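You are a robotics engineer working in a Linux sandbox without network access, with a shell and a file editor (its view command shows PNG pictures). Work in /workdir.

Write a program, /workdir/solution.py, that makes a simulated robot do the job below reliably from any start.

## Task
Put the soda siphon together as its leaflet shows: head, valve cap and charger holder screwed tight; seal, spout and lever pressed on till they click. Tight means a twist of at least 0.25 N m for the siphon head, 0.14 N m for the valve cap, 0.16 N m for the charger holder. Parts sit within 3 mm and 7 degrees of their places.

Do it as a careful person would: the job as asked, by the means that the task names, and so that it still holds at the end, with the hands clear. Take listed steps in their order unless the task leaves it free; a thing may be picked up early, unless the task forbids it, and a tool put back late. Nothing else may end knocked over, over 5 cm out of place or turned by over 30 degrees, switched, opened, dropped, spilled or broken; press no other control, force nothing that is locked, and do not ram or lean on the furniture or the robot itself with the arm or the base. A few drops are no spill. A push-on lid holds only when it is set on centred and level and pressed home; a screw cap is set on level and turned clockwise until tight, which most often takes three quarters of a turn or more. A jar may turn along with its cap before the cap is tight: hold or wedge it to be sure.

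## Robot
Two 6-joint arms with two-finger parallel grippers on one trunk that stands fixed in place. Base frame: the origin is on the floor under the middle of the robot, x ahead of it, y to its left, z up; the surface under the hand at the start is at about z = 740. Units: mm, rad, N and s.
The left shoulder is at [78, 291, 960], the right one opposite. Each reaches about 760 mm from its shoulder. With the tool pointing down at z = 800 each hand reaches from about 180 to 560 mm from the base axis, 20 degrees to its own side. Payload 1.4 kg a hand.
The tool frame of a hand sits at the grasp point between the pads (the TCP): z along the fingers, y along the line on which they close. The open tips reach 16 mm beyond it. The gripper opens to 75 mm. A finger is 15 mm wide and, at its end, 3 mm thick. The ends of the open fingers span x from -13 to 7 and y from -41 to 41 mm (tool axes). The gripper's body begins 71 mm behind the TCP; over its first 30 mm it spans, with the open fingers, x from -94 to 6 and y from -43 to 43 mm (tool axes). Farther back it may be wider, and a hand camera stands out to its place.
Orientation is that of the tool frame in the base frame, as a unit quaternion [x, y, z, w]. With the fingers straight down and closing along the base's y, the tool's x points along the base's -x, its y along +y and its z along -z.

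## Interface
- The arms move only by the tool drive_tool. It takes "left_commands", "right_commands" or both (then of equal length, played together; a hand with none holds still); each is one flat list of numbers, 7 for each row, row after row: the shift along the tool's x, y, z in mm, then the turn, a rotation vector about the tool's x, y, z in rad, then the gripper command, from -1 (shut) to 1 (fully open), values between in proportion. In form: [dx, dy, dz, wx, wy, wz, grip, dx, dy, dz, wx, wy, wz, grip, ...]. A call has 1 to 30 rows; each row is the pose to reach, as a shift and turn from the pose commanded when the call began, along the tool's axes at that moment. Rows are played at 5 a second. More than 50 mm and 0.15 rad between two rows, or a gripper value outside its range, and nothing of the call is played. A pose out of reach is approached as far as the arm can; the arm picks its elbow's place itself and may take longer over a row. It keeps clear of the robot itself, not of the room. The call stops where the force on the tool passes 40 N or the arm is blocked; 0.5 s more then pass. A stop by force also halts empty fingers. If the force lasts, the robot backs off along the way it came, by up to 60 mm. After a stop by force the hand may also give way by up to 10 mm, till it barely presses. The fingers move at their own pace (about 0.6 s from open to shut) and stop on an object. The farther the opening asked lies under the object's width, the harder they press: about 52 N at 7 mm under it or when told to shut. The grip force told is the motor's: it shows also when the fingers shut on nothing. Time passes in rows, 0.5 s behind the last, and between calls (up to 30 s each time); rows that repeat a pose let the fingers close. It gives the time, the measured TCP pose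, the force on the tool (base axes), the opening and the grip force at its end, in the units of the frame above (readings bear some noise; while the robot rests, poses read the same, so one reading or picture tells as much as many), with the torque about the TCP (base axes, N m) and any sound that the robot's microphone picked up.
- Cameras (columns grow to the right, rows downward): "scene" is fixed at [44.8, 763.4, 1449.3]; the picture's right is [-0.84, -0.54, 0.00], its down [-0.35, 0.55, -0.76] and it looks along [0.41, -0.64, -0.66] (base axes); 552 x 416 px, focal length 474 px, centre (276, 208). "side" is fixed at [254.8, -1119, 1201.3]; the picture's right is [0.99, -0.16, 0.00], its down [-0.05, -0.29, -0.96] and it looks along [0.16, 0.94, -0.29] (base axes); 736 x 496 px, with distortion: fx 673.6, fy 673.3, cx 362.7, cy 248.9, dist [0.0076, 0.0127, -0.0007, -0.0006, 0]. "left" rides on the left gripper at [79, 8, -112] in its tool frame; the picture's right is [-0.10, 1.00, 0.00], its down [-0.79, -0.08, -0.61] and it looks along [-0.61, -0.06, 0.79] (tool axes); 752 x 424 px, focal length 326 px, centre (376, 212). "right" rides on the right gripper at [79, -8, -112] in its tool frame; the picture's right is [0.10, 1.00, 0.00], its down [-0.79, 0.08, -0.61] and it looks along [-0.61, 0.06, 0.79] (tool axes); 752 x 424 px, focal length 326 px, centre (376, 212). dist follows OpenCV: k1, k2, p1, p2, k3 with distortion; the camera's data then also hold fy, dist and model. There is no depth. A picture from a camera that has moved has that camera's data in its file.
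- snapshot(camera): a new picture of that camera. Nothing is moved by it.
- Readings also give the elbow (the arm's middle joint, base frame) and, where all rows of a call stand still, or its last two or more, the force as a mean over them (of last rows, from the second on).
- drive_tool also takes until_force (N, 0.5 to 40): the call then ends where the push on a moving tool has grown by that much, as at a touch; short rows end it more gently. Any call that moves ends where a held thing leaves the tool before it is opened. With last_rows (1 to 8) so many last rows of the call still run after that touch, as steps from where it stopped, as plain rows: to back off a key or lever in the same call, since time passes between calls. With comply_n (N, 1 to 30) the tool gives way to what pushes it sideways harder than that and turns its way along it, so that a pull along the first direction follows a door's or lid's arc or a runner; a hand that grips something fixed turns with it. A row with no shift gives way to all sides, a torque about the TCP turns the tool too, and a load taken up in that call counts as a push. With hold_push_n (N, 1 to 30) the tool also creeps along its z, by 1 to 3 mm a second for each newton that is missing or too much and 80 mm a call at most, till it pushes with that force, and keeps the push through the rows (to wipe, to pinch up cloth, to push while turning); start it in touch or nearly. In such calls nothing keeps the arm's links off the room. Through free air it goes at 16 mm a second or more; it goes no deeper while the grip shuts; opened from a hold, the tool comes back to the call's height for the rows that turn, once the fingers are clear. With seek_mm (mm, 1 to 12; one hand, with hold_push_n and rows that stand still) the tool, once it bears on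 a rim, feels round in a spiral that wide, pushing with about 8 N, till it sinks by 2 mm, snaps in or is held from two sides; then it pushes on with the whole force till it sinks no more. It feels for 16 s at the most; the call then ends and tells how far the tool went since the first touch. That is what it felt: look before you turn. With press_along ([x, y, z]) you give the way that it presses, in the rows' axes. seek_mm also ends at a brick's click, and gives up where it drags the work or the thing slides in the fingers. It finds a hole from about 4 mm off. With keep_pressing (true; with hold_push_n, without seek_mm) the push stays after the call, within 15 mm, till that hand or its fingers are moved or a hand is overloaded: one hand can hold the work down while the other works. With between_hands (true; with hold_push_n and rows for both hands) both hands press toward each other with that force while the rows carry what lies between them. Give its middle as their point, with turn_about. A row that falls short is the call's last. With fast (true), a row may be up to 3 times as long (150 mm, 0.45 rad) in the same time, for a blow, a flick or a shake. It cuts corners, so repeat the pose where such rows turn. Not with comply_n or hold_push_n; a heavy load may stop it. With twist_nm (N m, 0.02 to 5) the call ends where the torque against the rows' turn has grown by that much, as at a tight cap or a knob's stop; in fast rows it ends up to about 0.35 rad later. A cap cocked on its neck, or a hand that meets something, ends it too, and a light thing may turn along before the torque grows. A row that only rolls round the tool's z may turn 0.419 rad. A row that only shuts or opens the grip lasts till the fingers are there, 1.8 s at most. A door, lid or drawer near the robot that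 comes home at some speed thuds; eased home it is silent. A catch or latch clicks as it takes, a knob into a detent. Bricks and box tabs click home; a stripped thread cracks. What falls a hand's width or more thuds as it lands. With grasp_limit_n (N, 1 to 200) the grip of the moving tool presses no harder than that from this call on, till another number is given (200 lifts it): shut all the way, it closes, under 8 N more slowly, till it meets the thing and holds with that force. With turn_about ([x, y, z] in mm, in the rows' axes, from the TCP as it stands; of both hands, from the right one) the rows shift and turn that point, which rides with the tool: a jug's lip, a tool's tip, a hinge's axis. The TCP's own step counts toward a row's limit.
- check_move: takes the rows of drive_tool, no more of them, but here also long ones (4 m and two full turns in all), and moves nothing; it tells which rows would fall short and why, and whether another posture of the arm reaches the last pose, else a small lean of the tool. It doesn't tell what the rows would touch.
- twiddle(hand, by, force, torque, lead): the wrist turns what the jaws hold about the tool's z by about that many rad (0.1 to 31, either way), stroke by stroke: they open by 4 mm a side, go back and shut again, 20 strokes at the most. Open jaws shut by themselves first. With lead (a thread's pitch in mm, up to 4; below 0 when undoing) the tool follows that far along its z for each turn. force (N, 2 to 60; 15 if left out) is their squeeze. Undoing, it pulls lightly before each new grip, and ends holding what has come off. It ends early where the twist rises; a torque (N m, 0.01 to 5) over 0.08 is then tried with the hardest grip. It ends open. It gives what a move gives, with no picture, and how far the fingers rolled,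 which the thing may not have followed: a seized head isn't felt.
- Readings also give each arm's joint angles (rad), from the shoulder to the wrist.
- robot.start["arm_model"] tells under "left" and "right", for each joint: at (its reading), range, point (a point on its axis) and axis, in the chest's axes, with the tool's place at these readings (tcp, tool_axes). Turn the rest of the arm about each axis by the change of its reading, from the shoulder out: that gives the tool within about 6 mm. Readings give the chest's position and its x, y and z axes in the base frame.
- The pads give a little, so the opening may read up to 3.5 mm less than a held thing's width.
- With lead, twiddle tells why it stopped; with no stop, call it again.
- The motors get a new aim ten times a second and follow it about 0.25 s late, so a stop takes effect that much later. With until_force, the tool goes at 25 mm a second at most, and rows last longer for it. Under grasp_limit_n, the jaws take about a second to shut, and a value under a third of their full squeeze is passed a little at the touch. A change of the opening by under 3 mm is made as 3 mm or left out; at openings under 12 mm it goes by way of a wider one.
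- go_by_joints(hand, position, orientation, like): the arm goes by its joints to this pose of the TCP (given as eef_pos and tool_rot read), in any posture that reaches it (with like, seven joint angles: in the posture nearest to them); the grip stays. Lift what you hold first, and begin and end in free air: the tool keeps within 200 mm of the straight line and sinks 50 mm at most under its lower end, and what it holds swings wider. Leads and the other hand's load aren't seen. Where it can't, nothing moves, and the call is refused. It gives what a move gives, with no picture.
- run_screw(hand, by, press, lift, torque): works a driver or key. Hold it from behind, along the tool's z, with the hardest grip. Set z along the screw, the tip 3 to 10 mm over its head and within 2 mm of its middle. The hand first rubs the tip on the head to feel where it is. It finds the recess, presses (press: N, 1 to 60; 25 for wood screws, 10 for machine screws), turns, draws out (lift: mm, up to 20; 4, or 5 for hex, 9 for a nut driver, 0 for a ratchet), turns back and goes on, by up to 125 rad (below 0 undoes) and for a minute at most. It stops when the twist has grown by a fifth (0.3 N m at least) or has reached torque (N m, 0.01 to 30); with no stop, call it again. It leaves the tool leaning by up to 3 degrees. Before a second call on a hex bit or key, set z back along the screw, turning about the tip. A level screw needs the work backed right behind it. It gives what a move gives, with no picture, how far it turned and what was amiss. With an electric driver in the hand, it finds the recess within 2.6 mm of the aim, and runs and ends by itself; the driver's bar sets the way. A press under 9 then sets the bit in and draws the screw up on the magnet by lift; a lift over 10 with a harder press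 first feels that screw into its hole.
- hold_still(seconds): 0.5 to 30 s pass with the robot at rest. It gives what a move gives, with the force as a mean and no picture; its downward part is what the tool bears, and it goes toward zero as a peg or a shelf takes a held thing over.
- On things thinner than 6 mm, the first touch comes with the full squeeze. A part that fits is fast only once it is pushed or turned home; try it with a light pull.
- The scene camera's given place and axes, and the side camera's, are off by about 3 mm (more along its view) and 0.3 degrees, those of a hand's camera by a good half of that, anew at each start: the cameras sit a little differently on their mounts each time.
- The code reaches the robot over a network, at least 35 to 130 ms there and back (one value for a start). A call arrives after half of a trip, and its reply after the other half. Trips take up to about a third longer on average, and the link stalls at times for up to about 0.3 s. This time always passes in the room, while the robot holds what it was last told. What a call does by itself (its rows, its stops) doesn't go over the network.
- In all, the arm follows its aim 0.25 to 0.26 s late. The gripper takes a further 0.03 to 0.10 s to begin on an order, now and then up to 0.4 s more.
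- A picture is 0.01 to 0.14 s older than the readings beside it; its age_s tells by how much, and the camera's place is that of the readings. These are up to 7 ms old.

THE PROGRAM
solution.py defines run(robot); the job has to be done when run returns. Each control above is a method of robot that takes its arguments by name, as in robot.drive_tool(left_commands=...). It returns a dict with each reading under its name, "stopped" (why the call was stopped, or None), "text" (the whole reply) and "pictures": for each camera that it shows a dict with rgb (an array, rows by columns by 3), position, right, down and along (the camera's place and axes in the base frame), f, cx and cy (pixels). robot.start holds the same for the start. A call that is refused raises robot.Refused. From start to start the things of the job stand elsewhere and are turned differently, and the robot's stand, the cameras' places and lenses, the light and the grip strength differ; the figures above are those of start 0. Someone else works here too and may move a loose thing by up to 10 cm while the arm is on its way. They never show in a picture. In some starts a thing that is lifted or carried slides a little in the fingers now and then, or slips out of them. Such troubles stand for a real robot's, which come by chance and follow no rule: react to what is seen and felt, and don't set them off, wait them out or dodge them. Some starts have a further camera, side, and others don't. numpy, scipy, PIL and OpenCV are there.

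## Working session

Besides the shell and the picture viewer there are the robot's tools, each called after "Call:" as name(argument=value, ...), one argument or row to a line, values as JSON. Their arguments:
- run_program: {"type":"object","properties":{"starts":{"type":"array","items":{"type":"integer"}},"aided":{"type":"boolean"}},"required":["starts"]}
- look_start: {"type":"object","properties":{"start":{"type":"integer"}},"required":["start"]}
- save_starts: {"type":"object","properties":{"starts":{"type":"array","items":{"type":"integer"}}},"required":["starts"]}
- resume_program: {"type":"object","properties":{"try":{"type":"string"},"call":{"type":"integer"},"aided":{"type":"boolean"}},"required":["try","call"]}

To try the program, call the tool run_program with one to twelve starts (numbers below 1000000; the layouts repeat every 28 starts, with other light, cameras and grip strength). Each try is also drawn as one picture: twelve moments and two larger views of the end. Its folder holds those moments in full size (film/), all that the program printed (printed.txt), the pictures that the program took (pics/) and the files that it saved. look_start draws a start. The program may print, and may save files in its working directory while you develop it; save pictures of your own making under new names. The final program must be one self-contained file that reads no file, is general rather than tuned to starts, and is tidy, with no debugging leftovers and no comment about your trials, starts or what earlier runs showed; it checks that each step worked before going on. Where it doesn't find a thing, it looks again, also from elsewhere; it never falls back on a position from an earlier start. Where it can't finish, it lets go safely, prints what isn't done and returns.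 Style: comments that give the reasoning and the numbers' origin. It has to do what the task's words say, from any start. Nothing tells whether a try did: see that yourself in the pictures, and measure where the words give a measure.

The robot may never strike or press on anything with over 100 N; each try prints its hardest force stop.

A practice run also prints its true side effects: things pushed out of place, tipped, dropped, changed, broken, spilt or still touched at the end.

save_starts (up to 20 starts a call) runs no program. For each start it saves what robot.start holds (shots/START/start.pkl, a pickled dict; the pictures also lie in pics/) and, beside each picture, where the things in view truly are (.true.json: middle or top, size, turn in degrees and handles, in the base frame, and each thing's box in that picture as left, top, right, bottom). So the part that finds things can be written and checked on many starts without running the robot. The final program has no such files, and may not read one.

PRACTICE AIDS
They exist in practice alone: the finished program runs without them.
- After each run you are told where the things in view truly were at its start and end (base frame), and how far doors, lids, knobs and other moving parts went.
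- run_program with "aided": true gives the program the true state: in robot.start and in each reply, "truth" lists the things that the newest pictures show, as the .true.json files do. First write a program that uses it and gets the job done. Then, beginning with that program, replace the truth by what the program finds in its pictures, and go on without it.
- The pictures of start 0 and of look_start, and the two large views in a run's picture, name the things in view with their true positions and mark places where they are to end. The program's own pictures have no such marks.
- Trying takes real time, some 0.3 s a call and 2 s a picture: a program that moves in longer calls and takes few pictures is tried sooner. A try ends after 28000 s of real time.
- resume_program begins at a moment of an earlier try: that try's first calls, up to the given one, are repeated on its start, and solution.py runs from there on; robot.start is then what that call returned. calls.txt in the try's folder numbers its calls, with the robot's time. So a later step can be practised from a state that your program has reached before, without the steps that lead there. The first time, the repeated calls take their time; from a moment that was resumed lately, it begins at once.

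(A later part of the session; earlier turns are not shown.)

```bash
cd /workdir; cat src/e_pictures.py src/f_sight.py
```

```text
# ---------------------------------------------------------------------------
# Pictures: colours, and fitting a shape's edges to them
# ---------------------------------------------------------------------------

# Ranges of hue (degrees), saturation and brightness, with the table taken as white of brightness 1.
# They hold some 90 % of each colour's pixels in ten lightings. Metal and white have no colour to go by.
COLOURS = {
    BLUE: ((208, 232), (0.38, 1), (0.2, 9)), RED: ((-10, 12), (0.45, 1), (0.35, 9)),
    ORANGE: ((14, 34), (0.48, 1), (0.38, 9)), BRASS: ((30, 70), (0.35, 1), (0.15, 1.25)),
    YELLOW: ((38, 62), (0.38, 1), (0.45, 9)), WOOD: ((26, 46), (0.28, 0.7), (0.4, 9)),
    GREEN: ((120, 178), (0.22, 1), (0.12, 9)), BLACK: ((-60, 300), (0, 0.35), (0, 0.58)),
    SLATE: ((180, 240), (0.07, 0.4), (0.3, 1.15)),
}


def sample(image, uv):
    uv = uv.astype(np.float32)
    return cv2.remap(image, uv[..., 0], uv[..., 1], cv2.INTER_LINEAR, borderMode=cv2.BORDER_REPLICATE)


class Picture:
    def __init__(self, data, T):
        self.rgb, self.T = data["rgb"], T
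        self.focus, self.centre = data["f"], np.array([data["cx"], data["cy"]]) - 0.5
        self.size = np.array(self.rgb.shape[1::-1])
        self.smooth = cv2.GaussianBlur(self.rgb.astype(np.float32), (0, 0), 0.6)
        # Edge strength (saturating) times the cosine and sine of twice the edge's direction: summed along
        # an outline it is high for the right edges and averages out in clutter. Hue counts more than brightness.
        grey = self.smooth.mean(axis=2, keepdims=True)
        mixed = grey + 2 * (self.smooth - grey)
        du, dv = cv2.Sobel(mixed, cv2.CV_32F, 1, 0) / 8, cv2.Sobel(mixed, cv2.CV_32F, 0, 1) / 8
        uu, vv, uv = (du * du).mean(axis=2), (dv * dv).mean(axis=2), (du * dv).mean(axis=2)
        weak = (0.025 * (cv2.blur(grey, (7, 7)) + 30)) ** 2
        self.directions = cv2.GaussianBlur(np.dstack([uu - vv, 2 * uv]) / (uu + vv + weak)[..., None], (0, 0), 0.8)
        self.steep = uu + vv > weak
        self.colours, self.vivid, self.pale, self.bare = {}, None, None, None

    def balance(self, white):
        """Sorts the pixels by colour, given that of the table."""
        hsv = cv2.cvtColor(self.smooth / np.float32(white), cv2.COLOR_RGB2HSV)
        hsv[..., 0] = (hsv[..., 0] + 60) % 360 - 60
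        # In a shadow wider than any part, brightness counts against that of the shaded table.
        hsv[..., 2] /= np.clip(cv2.morphologyEx(hsv[..., 2], cv2.MORPH_CLOSE, np.ones((91, 91))), 0.15, 1)
        for colour, ranges in COLOURS.items():
            self.colours[colour] = cv2.inRange(hsv, *np.array(ranges, float).T.copy()).astype(np.float32) / 255
        self.vivid = hsv[..., 1] > 0.5
        self.pale = (hsv[..., 1] < 0.22) & (hsv[..., 2] > 0.4)
        self.bare = self.pale & ~self.steep

    @property
    def eye(self):
        return self.T[:3, 3]

    def project(self, points):
        seen = (points - self.eye) @ self.T[:3, :3]
        return self.centre + self.focus * seen[..., :2] / np.maximum(seen[..., 2:], 1)

    def rays(self, uv):
        return unit(np.c_[(uv - self.centre) / self.focus, np.ones(len(uv))]) @ self.T[:3, :3].T

    def inside(self, uv, margin=3):
        return ((uv > margin) & (uv < self.size - 1 - margin)).all(axis=-1)

    def on_plane(self, uv, height):
        """Where pixels meet a level plane; far away if they look above it."""
        rays = self.rays(uv)
        return self.eye + rays * (height - self.eye[2]) / np.minimum(rays[:, 2:], -1e-3)

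    def motion(self, T, points):
        """How the pixels of a body's points move with a twist in its frame: points x 2 x 6."""
        to_eye = inv(self.T) @ T
        seen = apply(to_eye, points)
        along = (np.eye(3)[:2] - (seen[:, :2] / seen[:, 2:])[..., None] * UP) @ to_eye[:3, :3]
        along *= self.focus / seen[:, 2:, None]
        return np.concatenate([along, np.cross(points[:, None], along)], axis=2)

    def find_edges(self, uv, normals, reach):
        """For each point the way along its normal to the likeliest edge within reach, and a weight."""
        steps = np.arange(-reach - 1, reach + 1.01, 0.5)
        line = uv[:, None] + steps[:, None] * normals[:, None]
        profile = sum(sample(self.smooth, line + k * normals[:, None, ::-1] * (-1, 1)) for k in (-1, 0, 1)) / 3
        change = profile[:, 2:] - profile[:, :-2]
        strength = np.sqrt(change.mean(axis=2) ** 2 + 4 * change.var(axis=2)) / (profile.mean(axis=(1, 2))[:, None] + 30)
        before, at, after, steps = strength[:, :-2], strength[:, 1:-1], strength[:, 2:], steps[2:-2]
        score = np.sqrt(at) * np.exp(-(steps / reach) ** 2) * ((at > before) & (at >= after))
        best = np.arange(len(uv)), score.argmax(axis=1)
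        way = steps[best[1]] + 0.25 * (before - after)[best] / np.minimum((before - 2 * at + after)[best], -1e-6)
        weight = np.clip((at[best] - 0.012) / 0.04, 0, 1) * (score[best] > 0)
        return np.where(weight > 0, way, 0), weight


class Outline:
    """The edges of a body that a picture should show, with the body's colour to either side of each."""

    def __init__(self, picture, shape, T, others):
        pixel = max(np.linalg.norm(apply(T, shape.middle) - picture.eye), 60) / picture.focus
        points, tangents = shape.edges(T, picture.eye, 2.5 * pixel)
        world = apply(T, points)
        uv = picture.project(world)
        ahead = picture.project(world + 0.1 * tangents @ T[:3, :3].T) - uv
        normals = unit(ahead[:, ::-1] * (-1, 1) + 1e-12)
        keep = picture.inside(uv) & (np.linalg.norm(ahead, axis=1) > 0.02 / pixel)
        points, uv, normals, far = points[keep], uv[keep], normals[keep], np.linalg.norm(world[keep] - picture.eye, axis=1)
        rays = picture.rays(np.vstack([uv, uv - 1.5 * normals, uv + 1.5 * normals, uv - 4 * normals, uv + 4 * normals]))
        depth, colour = (a.reshape(3, -1) for a in shape.cast(T, picture.eye, rays[:3 * len(uv)]))
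        behind, _ = cast(others, picture.eye, rays)
        behind = behind.reshape(5, -1)
        own = depth[0] > far - 0.3
        # Where two solids meet flush there is no edge, and the gripper's creases aren't modelled.
        with np.errstate(invalid="ignore"):
            flush = (colour[1] == colour[2]) & ((np.abs(depth[1] + depth[2] - 2 * far) < 0.4 * pixel) | (colour[1] == ROBOT))
        own &= ~flush & (colour[1:].max(axis=0) > 0)
        keep = own & (behind.min(axis=0) > far - 1.5)
        self.shown = keep.sum() / max(own.sum(), 1) * len(uv) / max(len(world), 1)
        self.points, self.uv, self.normals = points[keep], uv[keep], normals[keep]
        self.sides = (colour[1:] * (depth[1:] < behind[1:3])).T[keep]
        self.outward = (self.sides[:, 0] > 0) * 1.0 - (self.sides[:, 1] > 0)
        self.weight = np.where(self.sides[:, 0] == self.sides[:, 1], 0.5, 1.0)

    def __len__(self):
        return len(self.points)


def agreement(picture, outline, uv, reach):
    """Edge and colour agreement (each up to 1) of an outline at these pixels, for all shifts within reach."""
    def summed(image, at, weights):
        at = np.round(at).astype(int)
        low, span = at.min(axis=0), 2 * reach + 1
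        patch = cv2.warpAffine(image, np.c_[np.eye(2), reach - low], tuple((np.ptp(at, axis=0) + span).tolist()),
                               flags=cv2.INTER_NEAREST)
        u, v = (at - low).T
        windows = np.lib.stride_tricks.sliding_window_view(patch, (span, span), axis=(0, 1))[v, u]
        return np.tensordot(weights.astype(np.float32), windows, weights.ndim)

    (nu, nv), share = outline.normals.T, outline.weight / outline.weight.sum()
    edges = summed(picture.directions, uv, np.c_[nu * nu - nv * nv, 2 * nu * nv] * share[:, None])
    colours = np.zeros_like(edges)
    beside = uv[:, None] + outline.normals[:, None] * np.array([-1.5, 1.5])[:, None]
    for colour in set(outline.sides.ravel()) & set(picture.colours):
        within = outline.sides == colour
        without = ~within & within[:, ::-1]
        weights = (within - without * within.sum() / max(without.sum(), 1)) / np.count_nonzero(outline.sides)
        colours += summed(picture.colours[colour], (beside + without[..., None] * (beside - uv[:, None]))[within | without],
                          weights[within | without])
    return edges, colours


class Fit:
    """The pose near T at which a shape best matches a picture, given the spread of its twist against the camera."""

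    def __init__(self, picture, shape, T, spread, others):
        self.picture, self.shape, self.start, self.others = picture, shape, T, others
        values, vectors = np.linalg.eigh(spread)
        self.root = vectors * np.sqrt(np.maximum(values, 1e-12))
        self.T, self.off, self.edges, self.colour = T, np.zeros(6), 0.0, 0.0
        self.tinted = all(solid.colour in COLOURS for solid in shape.solids)
        self.outline = Outline(picture, shape, T, others)
        if len(self.outline) >= 8:
            self.search()
            self.refine()

    def at(self, off):
        """The pose for an offset told in sigmas."""
        return moved(self.start, self.root @ off)

    def search(self):
        """Tries all likely shifts in the picture, for a few of the likely turns and sizes."""
        motion = self.picture.motion(self.start, self.outline.points) @ self.root
        slide = motion.mean(axis=0)
        _, sizes, ways = np.linalg.svd(slide)
        reach = int(min(3 * sizes[0] + 1, 70))
        _, bends, modes = np.linalg.svd((motion @ ways[2:].T).reshape(-1, 4) / math.sqrt(len(motion)), full_matrices=False)
        counts = np.minimum((bends[:2] * 1.2).astype(int), (6, 2))
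        to_off = slide.T @ np.linalg.inv(slide @ slide.T + 0.1 * np.eye(2))
        offs = np.dstack(np.mgrid[-reach:reach + 1, -reach:reach + 1][::-1]) @ to_off.T
        best = -np.inf
        for steps in np.ndindex(*(2 * counts + 1)):
            bend = (steps - counts) / (counts + 0.5) * 2.7 @ modes[:2] @ ways[2:]
            uv = self.picture.project(apply(self.at(bend), self.outline.points))
            score = sum(agreement(self.picture, self.outline, uv, reach)) - 0.012 * ((offs + bend) ** 2).sum(axis=2)
            if score.max() > best:
                best, self.off = score.max(), bend + offs[np.unravel_index(score.argmax(), score.shape)]

    def refine(self):
        """Robust least squares on the edges nearby. Leaves the measurement as information and pull."""
        picture, nuisance = self.picture, np.zeros(3)
        for step, reach in enumerate((3.5, 3, 2.5, 2, 1.5, 1.5)):
            self.T = self.at(self.off)
            if step in (0, 3):
                self.outline = outline = Outline(picture, self.shape, self.T, self.others)
                if len(outline) < 8:
                    return
            # Blur and light widen an outline by some 0.25 px and shift it by some 0.1 px, all its points alike.
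            extra = np.c_[0.25 * outline.outward, 0.1 * outline.normals]
            uv = picture.project(apply(self.T, outline.points)) + outline.normals * (extra @ nuisance)[:, None]
            way, found = picture.find_edges(uv, outline.normals, reach)
            # Neighbouring points err alike, so an outline counts as 40 points of 0.3 px at the most.
            weight = outline.weight * found / (1 + (2.5 * way / reach) ** 2) ** 2 * min(1, 40 / len(uv)) / 0.3 ** 2
            J = np.c_[(picture.motion(self.T, outline.points) * outline.normals[..., None]).sum(axis=1), extra]
            A = J.T @ (J * weight[:, None])
            b = J.T @ (weight * way) + A @ np.r_[self.root @ self.off, nuisance]
            out = A[:6, 6:] @ np.linalg.inv(A[6:, 6:] + np.eye(3))
            self.information, self.pull = A[:6, :6] - out @ A[6:, :6], b[:6] - out @ b[6:]
            self.off = np.linalg.solve(self.root.T @ self.information @ self.root + np.eye(6), self.root.T @ self.pull)
            nuisance = np.linalg.solve(A[6:, 6:] + np.eye(3), b[6:] - A[6:, :6] @ self.root @ self.off)
        self.T = self.at(self.off)
        self.edges = np.average(found * (np.abs(way) < 0.9), weights=outline.weight)
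        self.colour = float(agreement(picture, outline, uv, 0)[1][0, 0])

    def apart(self):
        """The share of bare table just outside the outline."""
        outline = self.outline
        around = (outline.uv + 4 * outline.normals * outline.outward[:, None])[outline.outward != 0]
        around = around[np.isinf(self.shape.cast(self.T, self.picture.eye, self.picture.rays(around))[0])]
        u, v = np.clip(around, 0, self.picture.size - 1).astype(int).T
        return self.picture.bare[v, u].sum() / max(len(u), 1)


# ---------------------------------------------------------------------------
# Finding things on the table and following them
# ---------------------------------------------------------------------------

# The colour that leads to each thing (None: any small patch of edges). Things are sought in this order,
# the unmistakable ones first, so that they are accounted for when the plain ones are sought.
CUES = {"head": GREEN, "collar": BLUE, "gasket": RED, "block": WOOD, "riser": YELLOW, "holder": GREEN,
        "bottle": None, "seal": ORANGE, "cap": BLACK, "lever": BLACK, "piston": BRASS, "sleeve": None,
        "charger": SLATE, "spout": None, "spring": None}
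PLAIN = {"bottle", "sleeve", "charger", "spout", "spring"}
CELL = 10
PLACES = np.mgrid[150:801:CELL, -600:601:CELL].transpose(1, 2, 0)  # a grid over the table


def level_frame(name, T):
    """The base's axes at a thing's middle."""
    return pose(apply(T, SHAPES[name].middle))


def resting_spread(name, T, mm, degrees):
    """The spread of a thing that may have slid and turned on the table."""
    flat = abs(T[2, 2]) > 0.99
    A = adjoint(inv(T) @ level_frame(name, T))
    return A @ np.diag(sigmas((mm, mm, 0.05 if flat else 0.25), (*[0.05 if flat else 0.5] * 2, degrees)) ** 2) @ A.T


class Sight(Belief):
    def __init__(self):
        super().__init__()
        self.opening = dict.fromkeys(SIDE, OPEN)
        self.whites = {hand: [] for hand in SIDE}
        self.strayed = set(CUES)  # things that haven't been found yet, or weren't where they should be
        self.support = {}  # how well the pictures bore out each find
        self.top = None  # which of the places are table, with nothing unknown on them

    def placed(self):
        return [name for name in self.things() if self.root(name) not in self.strayed and name not in self.strayed]

    def bodies(self, *but):
        return ([(SHAPES[name], self.pose(name)) for name in self.placed() if name not in but]
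                + [body for hand in SIDE if hand not in but for body in gripper(hand, self.pose(hand), self.opening[hand])])

    def state(self):
        return {hand: (self.read[hand], self.q[hand], self.opening[hand]) for hand in SIDE}

    def restore(self, state):
        for hand, (T, q, self.opening[hand]) in state.items():
            self.note(hand, T, q)

    def develop(self, hand, data):
        """A picture with the state of the arms it was taken in."""
        picture = Picture(data, self.pose(hand + " eye"))
        picture.hand, picture.state = hand, self.state()
        uv = np.mgrid[4:picture.size[0]:12, 4:picture.size[1]:12].reshape(2, -1).T
        # The table is the bright, nearly grey surface within reach.
        rgb, far = picture.smooth[uv[:, 1], uv[:, 0]], np.linalg.norm(picture.on_plane(uv, TABLE)[:, :2], axis=1)
        grey = rgb[(far < 720) & (rgb.min(axis=1) > 0.7 * rgb.max(axis=1)) & (rgb.max(axis=1) > 100)]
        if len(grey) > 150 or not self.whites[hand]:
            self.whites[hand].append(np.median(grey if len(grey) else rgb, axis=0))
        picture.balance(np.median(self.whites[hand], axis=0))
        return picture

    def recall(self, picture):
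        """Goes back to the moment of a picture; gives the name of its camera."""
        self.restore(picture.state)
        picture.T = self.pose(picture.hand + " eye")
        return picture.hand + " eye"

    def see_fingers(self, picture):
        """Learns how the camera sits on its hand."""
        for side in (-1, 1):
            eye, hand = self.recall(picture), picture.hand
            T = self.pose(hand) @ shift(y=side * self.opening[hand] / 2)
            H = self.relative(hand, eye, T)
            fit = Fit(picture, FINGERTIPS[side], T, H @ self.P @ H.T, [])
            if fit.edges > 0.6:
                self.learn(H, fit.information / 4, fit.pull / 4)

    def unsettle(self, name, share=1.0):
        """Admits that a thing may have moved a little: slid or swung between the pads, or slid on the table."""
        root = self.root(name)
        if root in SIDE:
            self.loosen(name, share * sigmas((1, 0.1, 1), (0.3, 2, 0.3)), self.pose(root) @ shift(z=10))
        else:
            self.loosen(root, share * sigmas((1, 1, 0), (0, 0, 1)), level_frame(root, self.pose(root)))

    def match(self, picture, name, slack=0.0):
        """Fits a thing to a picture, with so many mm more doubt than is known of."""
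        T, H = self.pose(name), self.relative(name, self.recall(picture))
        A = adjoint(pose(SHAPES[name].middle))
        spread = H @ self.P @ H.T + A @ np.diag(sigmas(slack, slack / 3) ** 2) @ A.T
        fit = Fit(picture, SHAPES[name], T, spread, self.bodies(name))
        fit.good = (fit.edges > 0.5 and fit.outline.shown > 0.25 and fit.off @ fit.off < 30
                    and (fit.colour > 0.2 or not fit.tinted or name in PLAIN))
        return fit, H

    def see(self, picture, wanted, others=True):
        """Learns from the things in a picture. Tells of each in view whether it was where it should be.

        Plain things are easily mistaken, so they count only if they are wanted; those get a wider search too.
        """
        seen = {}
        for name in [name for name in CUES if name in self.placed() and (name in wanted or (others and name not in PLAIN))]:
            fit, H = self.match(picture, name)
            if name in wanted and fit.edges < 0.75 and fit.outline.shown > 0.35:
                wide, _ = self.match(picture, name, 4.0)
                if wide.good and wide.edges > fit.edges + 0.1:
                    self.loosen(picture.hand, sigmas(3, 0.5))
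                    self.unsettle(name, 3)
                    fit, H = self.match(picture, name)
            if fit.good and (name in wanted or fit.outline.shown > 0.5):
                self.learn(H, fit.information, fit.pull)
                seen[name] = True
            elif fit.outline.shown > 0.6 and len(fit.outline) >= 16:
                seen[name] = False
        return seen

    def leads(self, picture, name):
        """Places on the table that are worth a try for a thing, each with how far off it may be."""
        shape, cue = SHAPES[name], CUES[name]
        if name == "bottle":  # it mirrors the room, but is large enough to be tried everywhere
            places = PLACES[8::5, ::5].reshape(-1, 2)
            return [(at, 15) for at in places[picture.inside(picture.project(np.insert(places, 2, TABLE + 90, axis=1)))]]
        mask = picture.colours[cue] > 0 if cue else picture.steep
        v, u = np.nonzero(mask[::2, ::2])
        x, y, _ = picture.on_plane(2 * np.c_[u, v], TABLE + 10).T
        # A tall thing at the end of the arms' reach hides the table some way beyond.
        u, v = (a[(x > 130) & (np.hypot(x - 60, np.abs(y) - 300) < 830) & (np.abs(y) < 720)] for a in (u, v))
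        free = np.isinf(cast(self.bodies(name), picture.eye, picture.rays(2 * np.c_[u, v]))[0])
        mask = np.zeros(mask[::2, ::2].shape, np.uint8)
        mask[v[free], u[free]] = 1
        _, _, boxes, middles = cv2.connectedComponentsWithStats(cv2.dilate(mask, np.ones((2, 2), np.uint8)))
        leads = []
        for (left, top, width, height, area), uv in zip(boxes[1:], 2 * middles[1:] - 1):
            around = picture.bare[max(2 * top - 8, 0):2 * (top + height) + 6, max(2 * left - 8, 0):2 * (left + width) + 6]
            rim = np.r_[around[0], around[-1], around[:, 0], around[:, -1]].mean()
            at = picture.on_plane(uv[None], TABLE + min(shape.middle[2], 15))[0]
            across = 2 * math.hypot(width, height) * np.linalg.norm(at - picture.eye) / picture.focus
            if area >= 7 and rim > 0.3 and 0.6 * shape.radius < across < 4.5 * shape.radius + 10:
                leads.append((at[:2], 0.35 * shape.radius + 2))
        return leads

    def guesses(self, picture, name):
        """The poses of a thing that one picture suggests."""
        self.recall(picture)
        shape, others, starts = SHAPES[name], self.bodies(name), []
        for (at, doubt), tilt in itertools.product(self.leads(picture, name), RESTS[name]):
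            tried = []
            for degrees in [0] if name in ROUND and tilt % 180 == 0 else range(0, 360, 10 if shape.radius > 60 else 20):
                T = resting(name, tilt, *at, degrees)
                outline = Outline(picture, shape, T, others if shape.radius > 90 else [])
                if len(outline) >= 8 and outline.shown > 0.4:
                    reach = int(2 * doubt * picture.focus / np.linalg.norm(T[:3, 3] - picture.eye))
                    tried.append((sum(agreement(picture, outline, outline.uv, min(reach, 70))).max(), T, doubt))
            starts += sorted(tried, key=lambda entry: -entry[0])[:2 if tilt == RESTS[name][0] else 1]
        fits = [Fit(picture, shape, T, resting_spread(name, T, doubt, 7), others)
                for score, T, doubt in sorted(starts, key=lambda entry: -entry[0])[:20] if score > 0.2]
        fits = [fit for fit in fits if fit.outline.shown > 0.4]
        return [fit.T for fit in sorted(fits, key=lambda fit: -self.evidence(name, fit))[:2] if self.evidence(name, fit) > 0]

    def evidence(self, name, fit):
        """How much a fit speaks for (above zero) or against a thing being there.

        A true fit finds 65 to 95 % of its edges, one on print or on another thing 50 to 65 %. It also has its
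        colour and bare table beside it, though less surely: black and metal shine, and things stand close.
        """
        if len(fit.outline) < 8:
            return 0.0
        crowded = 0 if name == "bottle" else max(0.55 - fit.apart(), 0)
        faded = np.clip(0.45 - fit.colour, 0, 0.45) if fit.tinted else 0
        return max(fit.edges - 0.55 - crowded - faded, -0.25) * fit.outline.shown

    def find(self, pictures, names=CUES):
        """Seeks strayed things in some pictures, and keeps for each the guess that all of them support best."""
        now = self.state()
        for name in [name for name in names if name in self.strayed and name not in self.parent.values()]:
            self.support[name], found, first = self.likeliest(name, pictures)
            if found is not None:
                self.add(name, None, found, resting_spread(name, found, 12, 4))
                self.strayed.remove(name)
                for picture in sorted(pictures, key=lambda picture: picture is not first):
                    self.see(picture, [name], False)
        self.restore(now)

    def likeliest(self, name, pictures):
        """The evidence for the best guess at a thing's pose, that guess or None, and the picture it came from."""
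        best, found, first = 0.1, None, None
        for source in pictures:
            for T in self.guesses(source, name):
                if found is not None and np.abs(gap(T, found) / sigmas(3, 5)).max() < 1:
                    continue
                spread, total = resting_spread(name, T, 3, 3) + self.spread(self.recall(source), None, T), 0
                for picture in pictures:
                    doubt = spread + self.spread(self.recall(picture), None, T)
                    total += self.evidence(name, Fit(picture, SHAPES[name], T, doubt, self.bodies()))
                # A part is nearly always in its usual rest.
                total *= 1 if abs(T[2, 2] - math.cos(math.radians(RESTS[name][0]))) < 0.3 else 0.75
                if total > best:
                    best, found, first = total, T, source
            if best > 1:
                break
        return best, found, first

    def find_siphon(self, pictures):
        """Finds the bottle with the parts on it near its last place, turned any way: first roughly, then closely."""
        now, T = self.state(), self.pose("bottle")
        parts = [name for name in self.things() if self.root(name) == "bottle"]
        siphon = Assembly([(SHAPES[name], inv(T) @ self.pose(name)) for name in parts])
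        for step, doubt in ((45, 25), (15, 6)):
            fits = np.array([[Fit(picture, siphon, start, self.spread(self.recall(picture), None, start)
                                  + resting_spread("bottle", start, doubt, 6), self.bodies()) for picture in pictures]
                             for start in T @ spins(step if "head" in parts else 360)])
            scores = np.array([[fit.edges * fit.colour * fit.outline.shown for fit in row] for row in fits])
            best = scores.sum(axis=1).argmax()
            T = fits[best, scores[best].argmax()].T
            T = resting("bottle", 0, *T[:2, 3], heading(T[:3, 0]))
        if scores[best].max() > 0.15:
            self.add("bottle", None, T, resting_spread("bottle", T, 5, 4))
            self.strayed.remove("bottle")
            for picture in pictures:
                self.see(picture, {"bottle", "head"} & set(parts))
        self.restore(now)

    def find_swing(self, name, pictures):
        """Finds which way a part points that is loose on its pin. A mere fit would be content with its socket."""
        start, swings, scores = self.local[name], np.arange(-48, 49, 6), []
        self.loosen(name, sigmas(0.1, (1.5, 1.5, 3)))
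        for degrees in swings:
            self.local[name] = start @ turn("z", degrees)
            fits = [self.match(picture, name)[0] for picture in pictures]
            scores.append(sum((fit.edges - 0.55) * len(fit.outline) for fit in fits) - abs(degrees) / 8)
        self.local[name] = start @ turn("z", swings[np.argmax(scores)])

    def find_leaflet(self, pictures):
        """Places the leaflet where all pictures show a sheet full of print with a plain margin round it."""
        now, printed = self.state(), []
        for picture in pictures:
            self.recall(picture)
            uv = np.mgrid[0:picture.size[1]:4, 0:picture.size[0]:4][::-1]
            depth, _ = cast(self.bodies("leaflet"), picture.eye, picture.rays(uv.reshape(2, -1).T))
            hidden = cv2.dilate(np.isfinite(depth).reshape(uv.shape[1:]).astype(np.uint8), np.ones((5, 5)))
            busy = cv2.blur(np.float32(picture.steep & ~picture.vivid), (19, 19))[::4, ::4]  # not tiles or wood
            hidden[[0, -1]] = hidden[:, [0, -1]] = 1  # what lies outside a picture has no vote
            printed.append((np.minimum(busy / 0.3, 1) - 0.5) * (hidden == 0))
        up, across = np.mgrid[-0.15:1.16:0.1, -255:256:30].reshape(2, -1)
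        sheet, sign = np.c_[134 * up, across, 265 * up], np.where((np.abs(across) < 210) & (up > 0) & (up < 1), 1, -0.6)
        best = 0
        for steps in (np.mgrid[450:876:25, -500:501:40, -60:61:10], np.mgrid[-24:25:6, -40:41:8, -8:9:2]):
            places = best + steps.reshape(3, -1).T
            points = np.array([apply(shift(x, y, TABLE) @ turn("z", a), sheet) for x, y, a in places])
            votes = sum(sample(image, picture.project(points) / 4) for picture, image in zip(pictures, printed)) @ sign
            best = places[votes.argmax()]
        # The blur makes the sheet look larger, and so some 20 mm nearer, than it is.
        self.add("leaflet", None, shift(*best[:2], TABLE) @ turn("z", best[2]) @ shift(x=20), np.zeros((6, 6)))
        self.restore(now)

    def find_table(self, pictures):
        """Takes the table for the hull of the largest pale patch. The floor is red, but for its thin joints."""
        now, votes = self.state(), np.zeros(PLACES.shape[:2])
        for picture in pictures:
            self.recall(picture)
            uv = picture.project(np.insert(PLACES, 2, TABLE, axis=2))
            free = np.isinf(cast(self.bodies(), picture.eye, picture.rays(uv.reshape(-1, 2)))[0]).reshape(votes.shape)
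            votes += (free & picture.inside(uv)) * (sample(picture.pale.astype(np.float32), uv) - 0.5)
        self.restore(now)
        pale, other = (cv2.morphologyEx(np.uint8(mask), cv2.MORPH_OPEN, np.ones((3, 3))) for mask in (votes > 0, votes < 0))
        _, labels, sizes, _ = cv2.connectedComponentsWithStats(pale)
        hull = cv2.convexHull(cv2.findNonZero(np.uint8(labels == 1 + sizes[1:, -1].argmax())))
        self.top = cv2.fillConvexPoly(np.zeros_like(pale), hull, 1) > other
```

```bash
cd /workdir; cat src/g_motion.py src/h_plans.py
```

```text
# ---------------------------------------------------------------------------
# Keeping clear of things, and moving
# ---------------------------------------------------------------------------

class Trouble(Exception):
    """A step didn't go as it should. The caller makes things safe and tries again."""


BALL = unit(Shape(box(ROBOT, (-1, 1), (-1, 1), (-1, 1)), step=0.6).skin)
LEVERS = np.array([750, 700, 500, 300, 230, 150])  # the most that a point of the hand moves per rad of each joint
NEAR, FAR = 14.0, 50.0  # clearance beyond this doesn't matter to a hand at work, and to one on its way


@functools.cache
def hand_points(hand, opening, coarse):
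    """Points over a hand and the margin that each needs: none at the fingertips, 6 mm from the palm back."""
    points = np.vstack([apply(T, shape.skin) for shape, T in gripper(hand, pose(), opening)])
    tips = points[:, 2] > -25
    points = np.vstack([thinned(points[tips], 6 if coarse else 2.5), thinned(points[~tips], 14 if coarse else 10)])
    return points, np.interp(points[:, 2], (-70, -15), (6, 0))


class Room:
    """All that one arm and its load have to keep clear of, as a cloud of points."""

    def __init__(self, sight, hand, *but):
        self.sight, self.hand, other = sight, hand, OTHER[hand]
        names = [name for name in sight.things() if name not in but]
        clouds = {name: apply(sight.pose(name), SHAPES[name].skin) for name in names}
        load = [clouds.pop(name) for name in names if sight.root(name) == hand]
        self.load = thinned(apply(inv(sight.pose(hand)), np.vstack(load)), 5) if load else np.zeros((0, 3))
        if other not in but:
            clouds[other] = np.vstack([apply(sight.pose(other), hand_points(other, round(sight.opening[other]), False)[0])]
                                      + [middle + radius * BALL for middle, radius in zip(*limbs(other, sight.q[other]))])
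        self.tree = cKDTree(np.vstack([TRUNK.skin, *clouds.values()]))

    def clearance(self, T, q, opening, travelling=False):
        """The least distance to anything. The table and the load count only for a travelling arm."""
        (points, margins), (middles, radii) = hand_points(self.hand, round(opening), travelling), limbs(self.hand, q)
        if travelling:
            points, margins = np.vstack([points, self.load]), np.r_[margins, np.zeros(len(self.load))]
        points = apply(T, points)
        above = min(points[:, 2].min(), (middles[:, 2] - radii).min()) - self.sight.floor
        far = FAR if travelling else NEAR
        return min((self.tree.query(points, distance_upper_bound=far + 6)[0] - margins).min(), far,
                   (self.tree.query(middles)[0] - radii).min(), above / 2 if travelling else far * (above > 0.7))

    def clearance_at(self, q):
        T = self.sight.corrected(self.hand, chain(self.hand, q)[0], error_terms(self.hand, q))
        return self.clearance(T, q, self.sight.opening[self.hand], True)

    def route(self, start, end):
        """Joint angles to pass through on a short way that keeps 20 mm clear, less only near its ends."""
        ends = [(q, self.clearance_at(q) - 1.5) for q in (start, end)]

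        def slack(q):
            return self.clearance_at(q) - min(20, *[spare + 0.05 * np.abs(q - at) @ LEVERS for at, spare in ends])

        def passable(a, b):
            way, length = 0, np.abs(b - a) @ LEVERS + 1e-6
            while way < length:
                spare = slack(a + (b - a) * way / length)
                if spare < 0:
                    return False
                way += spare + 8
            return True

        nodes, known, chance = [start, end], {}, self.sight.chance
        for q, up, back in itertools.product((start, end), (0, 60, 140), (0, 70)):
            nodes.append(joints(self.hand, shift(z=up) @ chain(self.hand, q)[0] @ shift(z=-back)))
        for _ in range(8):
            nodes[2:] = [q for q in np.clip(nodes[2:], JOINT_LOW + 0.06, JOINT_HIGH - 0.06)
                         if q[2] > FOREARM_BEND + 0.15 and chain(self.hand, q)[0][0, 3] > 170 and slack(q) > 0]
            cost = np.linalg.norm((np.array(nodes)[:, None] - nodes) * LEVERS, axis=2) + 80
            while True:
                total, before = dijkstra(cost, indices=1, return_predecessors=True)
                if np.isinf(total[0]):
                    break
                path = [0]
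                while path[-1] != 1:
                    path.append(before[path[-1]])
                for i, j in zip(path, path[1:]):
                    key = frozenset((nodes[i].tobytes(), nodes[j].tobytes()))
                    if key not in known:
                        known[key] = passable(nodes[i], nodes[j])
                    if not known[key]:
                        cost[i, j] = cost[j, i] = np.inf
                        break
                else:
                    return [nodes[i] for i in path]
            nodes += [start + (end - start) * chance.random() + chance.normal(0, 0.4, 6) for _ in range(20)]
        raise Trouble(f"there is no clear way for the {self.hand} arm")


class Arms(Sight):
    """Moves the hands to where they are truly wanted, as far as the arms' errors are known."""

    def __init__(self, robot):
        super().__init__()
        self.robot, self.grip, self.chance = robot, dict.fromkeys(SIDE, OPEN), np.random.default_rng(0)
        self.force = {hand: np.zeros(3) for hand in SIDE}  # what each hand is made to push with
        self.floor = TABLE + 185  # till the table has been seen, the bottle may stand anywhere
        self.take(robot.start)

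    def take(self, reply):
        self.last = reply
        for hand in SIDE:
            T = pose(reply[hand + "_eef_pos"], Rotation.from_quat(reply[hand + "_tool_rot"]).as_matrix())
            self.note(hand, T, np.delete(reply[hand + "_joint angles"], 2))
            self.opening[hand] = reply[hand + "_gripper_width"]
        return reply

    def snap(self, hand):
        return self.develop(hand, self.robot.snapshot(camera=hand)["pictures"][hand])

    def play(self, hand, readings, force=None, **options):
        """Sends the tool through poses as it reads them, and changes its push to a force on the way.

        The poses count from the present reading, so a sag or a push stays.
        """
        forces = np.linspace(self.force[hand], self.force[hand] if force is None else force, len(readings) + 1)
        sent, *goals = [leading(hand, T, push) for T, push in zip([self.read[hand], *readings], forces)]
        grip = 2 * self.grip[hand] / OPEN - 1
        rows = [float(value) for T in inv(sent) @ goals for value in (*T[:3, 3], *rotvec(T), grip)]
        reply = self.take(self.robot.drive_tool(**{hand + "_commands": rows}, **options))
        # After a stop the robot commands the pose that it reads, which ends any push.
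        self.force[hand] = forces[-1] * (not reply["stopped"])
        return reply

    def bear(self, hand, force):
        """Pushes with a force on what the hand touches or holds."""
        return self.play(hand, [self.read[hand]] * (2 + int(np.linalg.norm(force - self.force[hand]) / 3)), force)

    def follow(self, hand, way, pace):
        """Follows a way (from 0..1 to a reading) at so many mm a row, easing in and out; nothing may stop it."""
        marks = [way(share) for share in np.linspace(0, 1, 9)]
        steps = np.array([gap(a, b) for a, b in zip(marks, marks[1:])]).reshape(-1, 2, 3)
        count = int(8 * (np.linalg.norm(steps, axis=2) / (pace, 0.0028 * pace)).max() * np.pi / 2) + 1
        shares = np.r_[(1 - np.cos(np.linspace(0, np.pi, count + 1)[1:])) / 2, 1]
        for part in np.array_split(shares, len(shares) // 24 + 1):
            if self.play(hand, [way(share) for share in part])["stopped"]:
                raise Trouble(f"the {hand} arm was stopped")
            # The soft wrist may be held back by centimetres without a stop, and has to be eased off then.
            short = gap(self.read[hand], way(part[-1]))[:3]
            if np.linalg.norm(short) > 25:
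                self.step(hand, -1.4 * short, 10)
                raise Trouble(f"the {hand} arm was held back")

    def slide(self, hand, goal, pace=20.0):
        """Moves the tool along a straight line."""
        start = self.pose(hand)
        if min(leeway(self.posture(hand, blend(start, goal, share))) for share in (0.5, 1)) < -0.03:
            raise Trouble(f"the {hand} arm can't reach where it should")
        self.follow(hand, lambda share: self.reading_for(hand, blend(start, goal, share)), pace)

    def withdraw(self, hand, far):
        """Draws the tool straight back, as much of the way as the arm can."""
        goals = self.pose(hand) @ np.array([shift(z=-back) for back in np.linspace(0, far, 8)])
        self.slide(hand, goals[np.cumprod(leeway(self.posture(hand, goals[1:])) > -0.015).sum()])

    def step(self, hand, way, pace=3.0, **options):
        """Shifts the tool from where it was last sent, without turning it."""
        count = min(int(np.linalg.norm(way) / pace) + 1, 28)
        shares = [*np.arange(1, count + 1) / count, 1]
        return self.play(hand, [pose(share * np.array(way)) @ self.read[hand] for share in shares], **options)

    def spin(self, hand, middle, degrees, **options):
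        """Turns the tool clockwise about an upright axis; tells how far it went."""
        start = self.pose(hand)
        self.play(hand, [self.reading_for(hand, pose(middle) @ turn("z", -a) @ pose(-middle) @ start)
                         for a in np.linspace(0, degrees, int(abs(degrees) / 6) + 2)[1:]], **options)
        return -math.degrees(gap(start, self.pose(hand))[5])

    def settle(self, hand, goal, point=(0, 0, 12), within=0.5):
        """Brings a point of the tool near its goal.

        Friction lets each move land some 0.4 mm off by chance, so only a share of each miss is made up for.
        """
        for _ in range(6):
            miss = apply(goal, point) - apply(self.pose(hand), point)
            if np.linalg.norm(miss * (1, 1, 0.6)) < within:
                break
            self.step(hand, miss * np.interp(np.linalg.norm(miss), (1, 3), (0.5, 0.9)))

    def travel(self, hand, goal):
        """Takes the tool to a goal by a way that is clear."""
        end = joints(hand, self.reading_for(hand, goal))
        if leeway(end) < -0.02:
            raise Trouble(f"the {hand} arm can't reach where it should")
        path = Room(self, hand).route(joints(hand, self.read[hand]), end)
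        for b in path[1:]:
            a = joints(hand, self.read[hand])
            self.follow(hand, lambda share: chain(hand, a + (b - a) * share)[0], 40.0)

    def fingers(self, hand, opening, **options):
        self.grip[hand] = min(opening, OPEN)
        self.play(hand, [self.read[hand]] * 3, **options)


# ---------------------------------------------------------------------------
# Where each part goes, and how to hold it on the way
# ---------------------------------------------------------------------------

@dataclass
class Seat:
    parent: str
    T: np.ndarray  # the fitted part's pose on its parent
    entry: float  # how far above that it first meets anything
    rim: float = -99.0  # the height on the fitted part that fingers have to stay above
    loose: float = 0.0  # how far above its place it stands till it is screwed or pressed home


SEATS = {
    "collar": Seat("bottle", shift(z=158), 27),
    "sleeve": Seat("bottle", shift(z=129.1), 55.9, 55.9),
    "riser": Seat("bottle", shift(z=17), 171, 171),
    "gasket": Seat("bottle", shift(z=191.9), 6.5, -2),
    "head": Seat("bottle", shift(z=171), 27, loose=9),
    "piston": Seat("head", shift(z=40), 22, 22),
    "spring": Seat("head", shift(z=47.5), 28.5, 14.5),
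    "cap": Seat("head", shift(z=52), 12, loose=5),
    "spout": Seat("head", pose(SPOUT_PIN) @ shift(z=38.5) @ turn("z", 180), 11.5, -0.5, 3),
    "seal": Seat("head", pose(INLET) @ shift(z=39), 8.7, 7.7, 3),
    "charger": Seat("head", pose(INLET) @ shift(z=40), 9),
    "holder": Seat("head", pose(INLET) @ shift(z=39.3), 64, loose=6),
    "lever": Seat("head", pose(LEVER_PIN) @ shift(z=38.5) @ turn("z", -90), 11.5, -0.5, 3),
}


@dataclass
class Hold:
    """A place where a part can be gripped."""
    frame: np.ndarray  # on the part, midway between the pads; they close along its y
    width: float
    round: bool = True  # whether they may as well close along any other line square to its z
    cost: float = 0.0


HOLDS = {
    "bottle": [Hold(shift(z=175), 34.2)],
    "collar": [Hold(shift(z=6), 56), Hold(shift(z=9), 56, cost=0.5)],
    "sleeve": [Hold(shift(z=57.4), 34.8), Hold(shift(z=46), 24.6, cost=1)],
    "riser": [Hold(shift(z=171.3), 31.6), Hold(shift(z=148), 7.8, cost=1)],
    "gasket": [Hold(shift(z=5), 34), Hold(shift(z=7), 34, cost=0.5)],
    "head": [Hold(shift(z=52), 22.4)],
    "piston": [Hold(shift(z=31), 4.8), Hold(shift(z=17), 4.8, cost=1)],
    "spring": [Hold(shift(z=9.5), 11.6)],
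    "cap": [Hold(shift(z=9), 32)],
    "spout": [Hold(shift(z=10), 15.4)],
    "seal": [Hold(shift(z=10), 19)],
    "charger": [Hold(shift(z=46), 17.6)],
    "holder": [Hold(shift(z=48), 29.6)],
    "lever": [Hold(shift(z=38), 15.8), Hold(shift(z=20), 15.8), Hold(shift(62, 0, 40.6) @ turn("x", 90), 6.4, False, 1)],
}

PLAY = 7.0  # between each open finger and the part
BACK = 45.0  # the straight approach to a grasp
HOVER = 10.0  # above a part's entry, where the way through free air ends
SPINS = ROUND | {"head"}  # these may be set down turned any way about their own axis


@dataclass
class Grasp:
    hand: str
    T: np.ndarray  # the tool's pose on the part
    hold: Hold
    cost: float = 0.0

    @property
    def opening(self):
        return min(self.hold.width + 2 * PLAY, OPEN)


@dataclass
class Family:
    """Grasps between which a held part changes by no more than a spin that doesn't matter."""
    hold: Hold
    cost: float
    poses: np.ndarray


@functools.cache
def families(name):
    """All grasps in which the fingers meet a part only where they should."""
    found, (heights, backs, thick) = [], np.array(FINGER_SECTIONS[::-1]).T
    for hold, lean, depth in itertools.product(HOLDS[name], range(-170, 181, 10), (9, 6, 3.5)):
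        poses = (hold.frame @ spins(10 if hold.round else 180) @ turn("y", -lean) @ DOWN @ shift(-1, 0, depth - 16))
        tried = poses[:1] if name in ROUND else poses
        x, y, z = np.moveaxis((SHAPES[name].skin - tried[:, None, :3, 3]) @ tried[:, :3, :3], -1, 0)
        between = (x < 7) & (z < 17) & (x > np.interp(z, heights, backs) - 1)
        out = np.abs(y) - hold.width / 2
        bad = (between & (out > 0.5) & (out < PLAY + np.interp(z, heights, thick) + 3)) | ((z < -60) & (x < 15) & (x > -105))
        poses = poses[np.broadcast_to(~bad.any(axis=1), len(poses))]
        found += [Family(hold, hold.cost + (9 - depth) / 5, group)
                  for group in ([poses] if name in SPINS else poses[:, None]) if len(group)]
    return found


@functools.cache
def spins(step):
    return np.array([turn("z", degrees) for degrees in range(0, 360, step)])


def strain(q, margin=0.05):
    """The cost of postures so near a limit of the arm."""
    spare = leeway(q)
    return np.where(spare < margin, np.inf, 25 * np.maximum(0.35 - spare, 0) ** 2)


def crowding(clearance, margin=2.5):
    return np.inf if clearance < margin else (NEAR - clearance) ** 2 / 60


def cheapest(costs, further, tries):
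    """The least sum of a cost and a further one that is slow to reckon, and its index; None if all are infinite.

    It gives up after so many tries once something will do, else after five times as many.
    """
    best, chosen = np.inf, None
    for count, index in enumerate(np.argsort(costs)):
        if costs[index] >= best or count >= tries * (5 if chosen is None else 1):
            break
        cost = costs[index] + further(index)
        if cost < best:
            best, chosen = cost, index
    return best, chosen


def release_height(name, T, width):
    """How far above its seat a part has to be let go, so that the fingers stay off the rim."""
    points = apply(T, hand_points("left", round(width), False)[0])
    lowest = points[np.linalg.norm(points[:, :2], axis=1) < 22, 2].min(initial=999)
    return max(SEATS[name].rim + 1 - lowest, SEATS[name].loose)


class Station:
    """A pose in which a part is taken or left, with what that costs in each of some families of grasps.

    A subclass tells which poses the tool passes through there, and what else speaks against a grasp.
    A plan keeps full margins; once the part is in hand, a small share of them has to do.
    """

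    def __init__(self, planner, rooms, name, T, kinds, share=1.0):
        self.planner, self.rooms, self.name, self.T, self.kinds, self.known = planner, rooms, name, T, kinds, {}
        self.share = share
        self.starts = np.cumsum([0] + [len(family.poses) for family in kinds])
        self.poses = np.concatenate([family.poses for family in kinds])
        bias = self.bias() + np.repeat(planner.whim(len(kinds)), np.diff(self.starts))
        fine, self.costs = np.isfinite(bias), {hand: bias.copy() for hand in rooms}
        way = self.way(fine)
        for hand, costs in self.costs.items():
            costs[fine] += strain(planner.posture(hand, way), 0.07 * share - 0.02).max(axis=0, initial=0)
        self.rough = np.array([np.minimum.reduceat(costs, self.starts[:-1]) for costs in self.costs.values()])

    def best(self, hand, kind):
        """The cost and the tool's pose on the part for the best of a family, the things around allowed for."""
        def further(index):
            clearance = NEAR
            for T in self.way([self.starts[kind] + index])[:, 0]:
                opening = min(self.kinds[kind].hold.width + 2 * self.play, OPEN)
                clearance = min(clearance, self.rooms[hand].clearance(T, self.planner.posture(hand, T), opening))
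                if clearance < 2.5 * self.share:
                    break
            return crowding(clearance, 2.5 * self.share)

        if (hand, kind) not in self.known:
            cost, index = cheapest(self.costs[hand][self.starts[kind]:self.starts[kind + 1]], further, 4)
            self.known[hand, kind] = cost, None if index is None else self.kinds[kind].poses[index]
        return self.known[hand, kind]


class OnTable(Station):
    play = PLAY

    def bias(self):
        """Best are fingers that point down and close on a level line."""
        tools = self.T @ self.poses
        slant, down = np.abs(tools[:, 2, 1]), -tools[:, 2, 2]
        tips = tools[:, 2] @ (6, 0, 16, 1)
        fine = (down > 0.25 * self.share) & (slant < 0.7 - 0.1 * self.share) & (tips > TABLE + 0.7 * self.share)
        return np.where(fine, 3 * slant + 2 * (1 - down), np.inf)

    def way(self, which):
        tools = self.T @ self.poses[which]
        return np.array([tools, tools @ shift(z=-BACK / 2), tools @ shift(z=-BACK), shift(z=25) @ tools])


class OnSeat(Station):
    play = 3.0

    def bias(self):
        self.low = np.repeat([release_height(self.name, family.poses[0], family.hold.width) for family in self.kinds],
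                             np.diff(self.starts))
        return np.where(self.low <= SEATS[self.name].entry - 1 - 2 * self.share, self.low / 15, np.inf)

    def way(self, which):
        tools, entry = self.T @ self.poses[which], SEATS[self.name].entry
        low = tools.copy()
        low[:, 2, 3] += self.low[which] + 3
        return np.array([low, low @ shift(z=-15), low @ shift(z=-35), shift(z=entry / 2 + HOVER) @ tools,
                         shift(z=entry + HOVER) @ tools])


def rough_transfer(start, end):
    """Hands by families: the cost of taking a part from one station to another, the things around left aside."""
    return start.rough + end.rough + [family.cost for family in start.kinds]


def transfer(start, end):
    """The best grasp that takes a part from one station to another, or None."""
    hands, count = list(start.rooms), len(start.kinds)

    def further(index):
        row, kind = divmod(index, count)
        there = end.best(hands[row], kind)[0] - end.rough[row, kind]
        return there if np.isinf(there) else there + start.best(hands[row], kind)[0] - start.rough[row, kind]

    cost, index = cheapest(rough_transfer(start, end).ravel(), further, 30)
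    if index is not None:
        hand, kind = hands[index // count], index % count
        return Grasp(hand, start.best(hand, kind)[1], start.kinds[kind].hold, cost)


class Planner(Arms):
    def __init__(self, robot):
        super().__init__(robot)
        self.setbacks = 0

    def whim(self, count):
        """Costs by chance, which grow with each setback in a step, so that what failed isn't just repeated."""
        return 0.5 * max(self.setbacks - 1, 0) * self.chance.random(count)

    def seat(self, name):
        return self.pose(SEATS[name].parent) @ SEATS[name].T

    def height(self, name):
        """How far a part is above its seat."""
        return (inv(self.seat(name)) @ self.pose(name))[2, 3]

    def rooms(self, *but):
        """What each arm has to keep clear of while the other is parked."""
        return {hand: Room(self, hand, OTHER[hand], *but) for hand in SIDE}

    def leeway_on_table(self, name):
        """For each of the places, how far it is from the table's edge and from the nearest other thing."""
        things = cKDTree(np.vstack([apply(self.pose(other), SHAPES[other].skin)[:, :2]
                                    for other in self.things() if self.root(other) != name]))
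        return CELL * (cv2.distanceTransform(np.uint8(self.top), cv2.DIST_L2, 5) - 0.5), things.query(PLACES)[0]

    def free_spots(self, name, radius):
        """Places on bare table with room for a thing, well apart, the best first."""
        inland, free = self.leeway_on_table(name)
        costs = np.maximum(65 + radius - free, 0) ** 2 / 900
        costs += np.linalg.norm((PLACES - (320 if name == "bottle" else 390, 0)) * (1, 0.8), axis=2) / 40
        if name == "bottle":
            # Up at the head, the fingers can point down only within 385 mm of a shoulder.
            costs += np.maximum(np.linalg.norm(np.abs(PLACES) - shoulder("left")[:2], axis=2) - 370, 0) / 15
        costs[(np.minimum(free, inland) < radius + 15) | (PLACES[..., 0] < 250)] = np.inf
        while np.isfinite(costs).any():
            spot = PLACES.reshape(-1, 2)[costs.argmin()]
            costs[np.linalg.norm(PLACES - spot, axis=2) < 90] = np.inf
            yield spot

    def plan(self, name):
        """The grasp in which to lift a part, and the station to set it down at first if no good grasp also fits it."""
        rooms, kinds = self.rooms(), families(name)
        here, seat = OnTable(self, rooms, name, self.pose(name), kinds), OnSeat(self, rooms, name, self.seat(name), kinds)
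        direct = transfer(here, seat)
        if direct and direct.cost < 6:
            return direct, None
        rooms, radius = self.rooms(name), SHAPES[name].radius
        stops = [OnTable(self, rooms, name, resting(name, tilt, *spot, degrees), kinds)
                 for spot in itertools.islice(self.free_spots(name, radius), 5) for tilt in SETTLED[name]
                 for degrees in ([0] if name in SPINS and tilt % 180 == 0 else range(0, 360, 30))]

        def further(index):
            legs = transfer(here, stops[index]), transfer(stops[index], seat)
            return sum(leg.cost if leg else np.inf for leg in legs) - rough[index]

        rough = np.array([rough_transfer(here, stop).min() + rough_transfer(stop, seat).min() for stop in stops])
        cost, index = cheapest(rough, further, 6)
        # Setting a part down on the way has to be worth it.
        if index is None or (direct and direct.cost < cost / 2 + 3):
            return direct, None
        return transfer(here, stops[index]), stops[index]

    def viewpoint(self, hand, spot, radius, across=None):
        """A pose from which a hand's camera sees a spot well, at a wide angle to another line of sight if given."""
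        others, wide = self.bodies(hand), max(radius - 35, 0) / 3  # a large thing is seen from farther off
        targets = spot + np.mgrid[-1:2, -1:2, -1:2].reshape(3, -1).T * (radius / 2, radius / 2, 5)
        # The spot is put in the upper half of the picture, which the fingers leave free.
        fars, holds = zip(*[(far, shift(z=-far) @ turn("z", roll) @ turn("x", -up) @ turn("y", aside)
                             @ inv(camera_mount(hand))) for far in np.array((150, 190, 240, 310)) + 9 * wide
                            for roll in range(0, 360, 30) for aside, up in ((0, 18), (-28, 14), (28, 14))])
        poses, costs = [], []
        for around, down in itertools.product(range(0, 360, 15), (20, 35, 50, 65)):
            sight = turn("z", around) @ turn("y", 90 + down)
            rays = targets - (spot - 200 * sight[:3, 2])
            depth, _ = cast(others, spot - 200 * sight[:3, 2], unit(rays))
            cost = 5 * np.mean(depth < np.linalg.norm(rays, axis=1) - 2 * radius) + abs(down - 35) / 60
            if across is not None:
                cost += 3 * (unit(across[:2]) @ unit(sight[:2, 2])) ** 2
            poses.extend(pose(spot) @ sight @ holds)
            costs.extend(cost + np.array(fars) / 80)
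        room, postures = Room(self, hand), self.posture(hand, np.array(poses))

        def further(index):
            clearance = room.clearance(poses[index], postures[index], OPEN, True) - wide
            return np.inf if clearance < 18 else max(35 - clearance, 0) / 20

        index = cheapest(costs + strain(postures) + self.whim(len(costs)), further, 200)[1]
        return None if index is None else poses[index]
```

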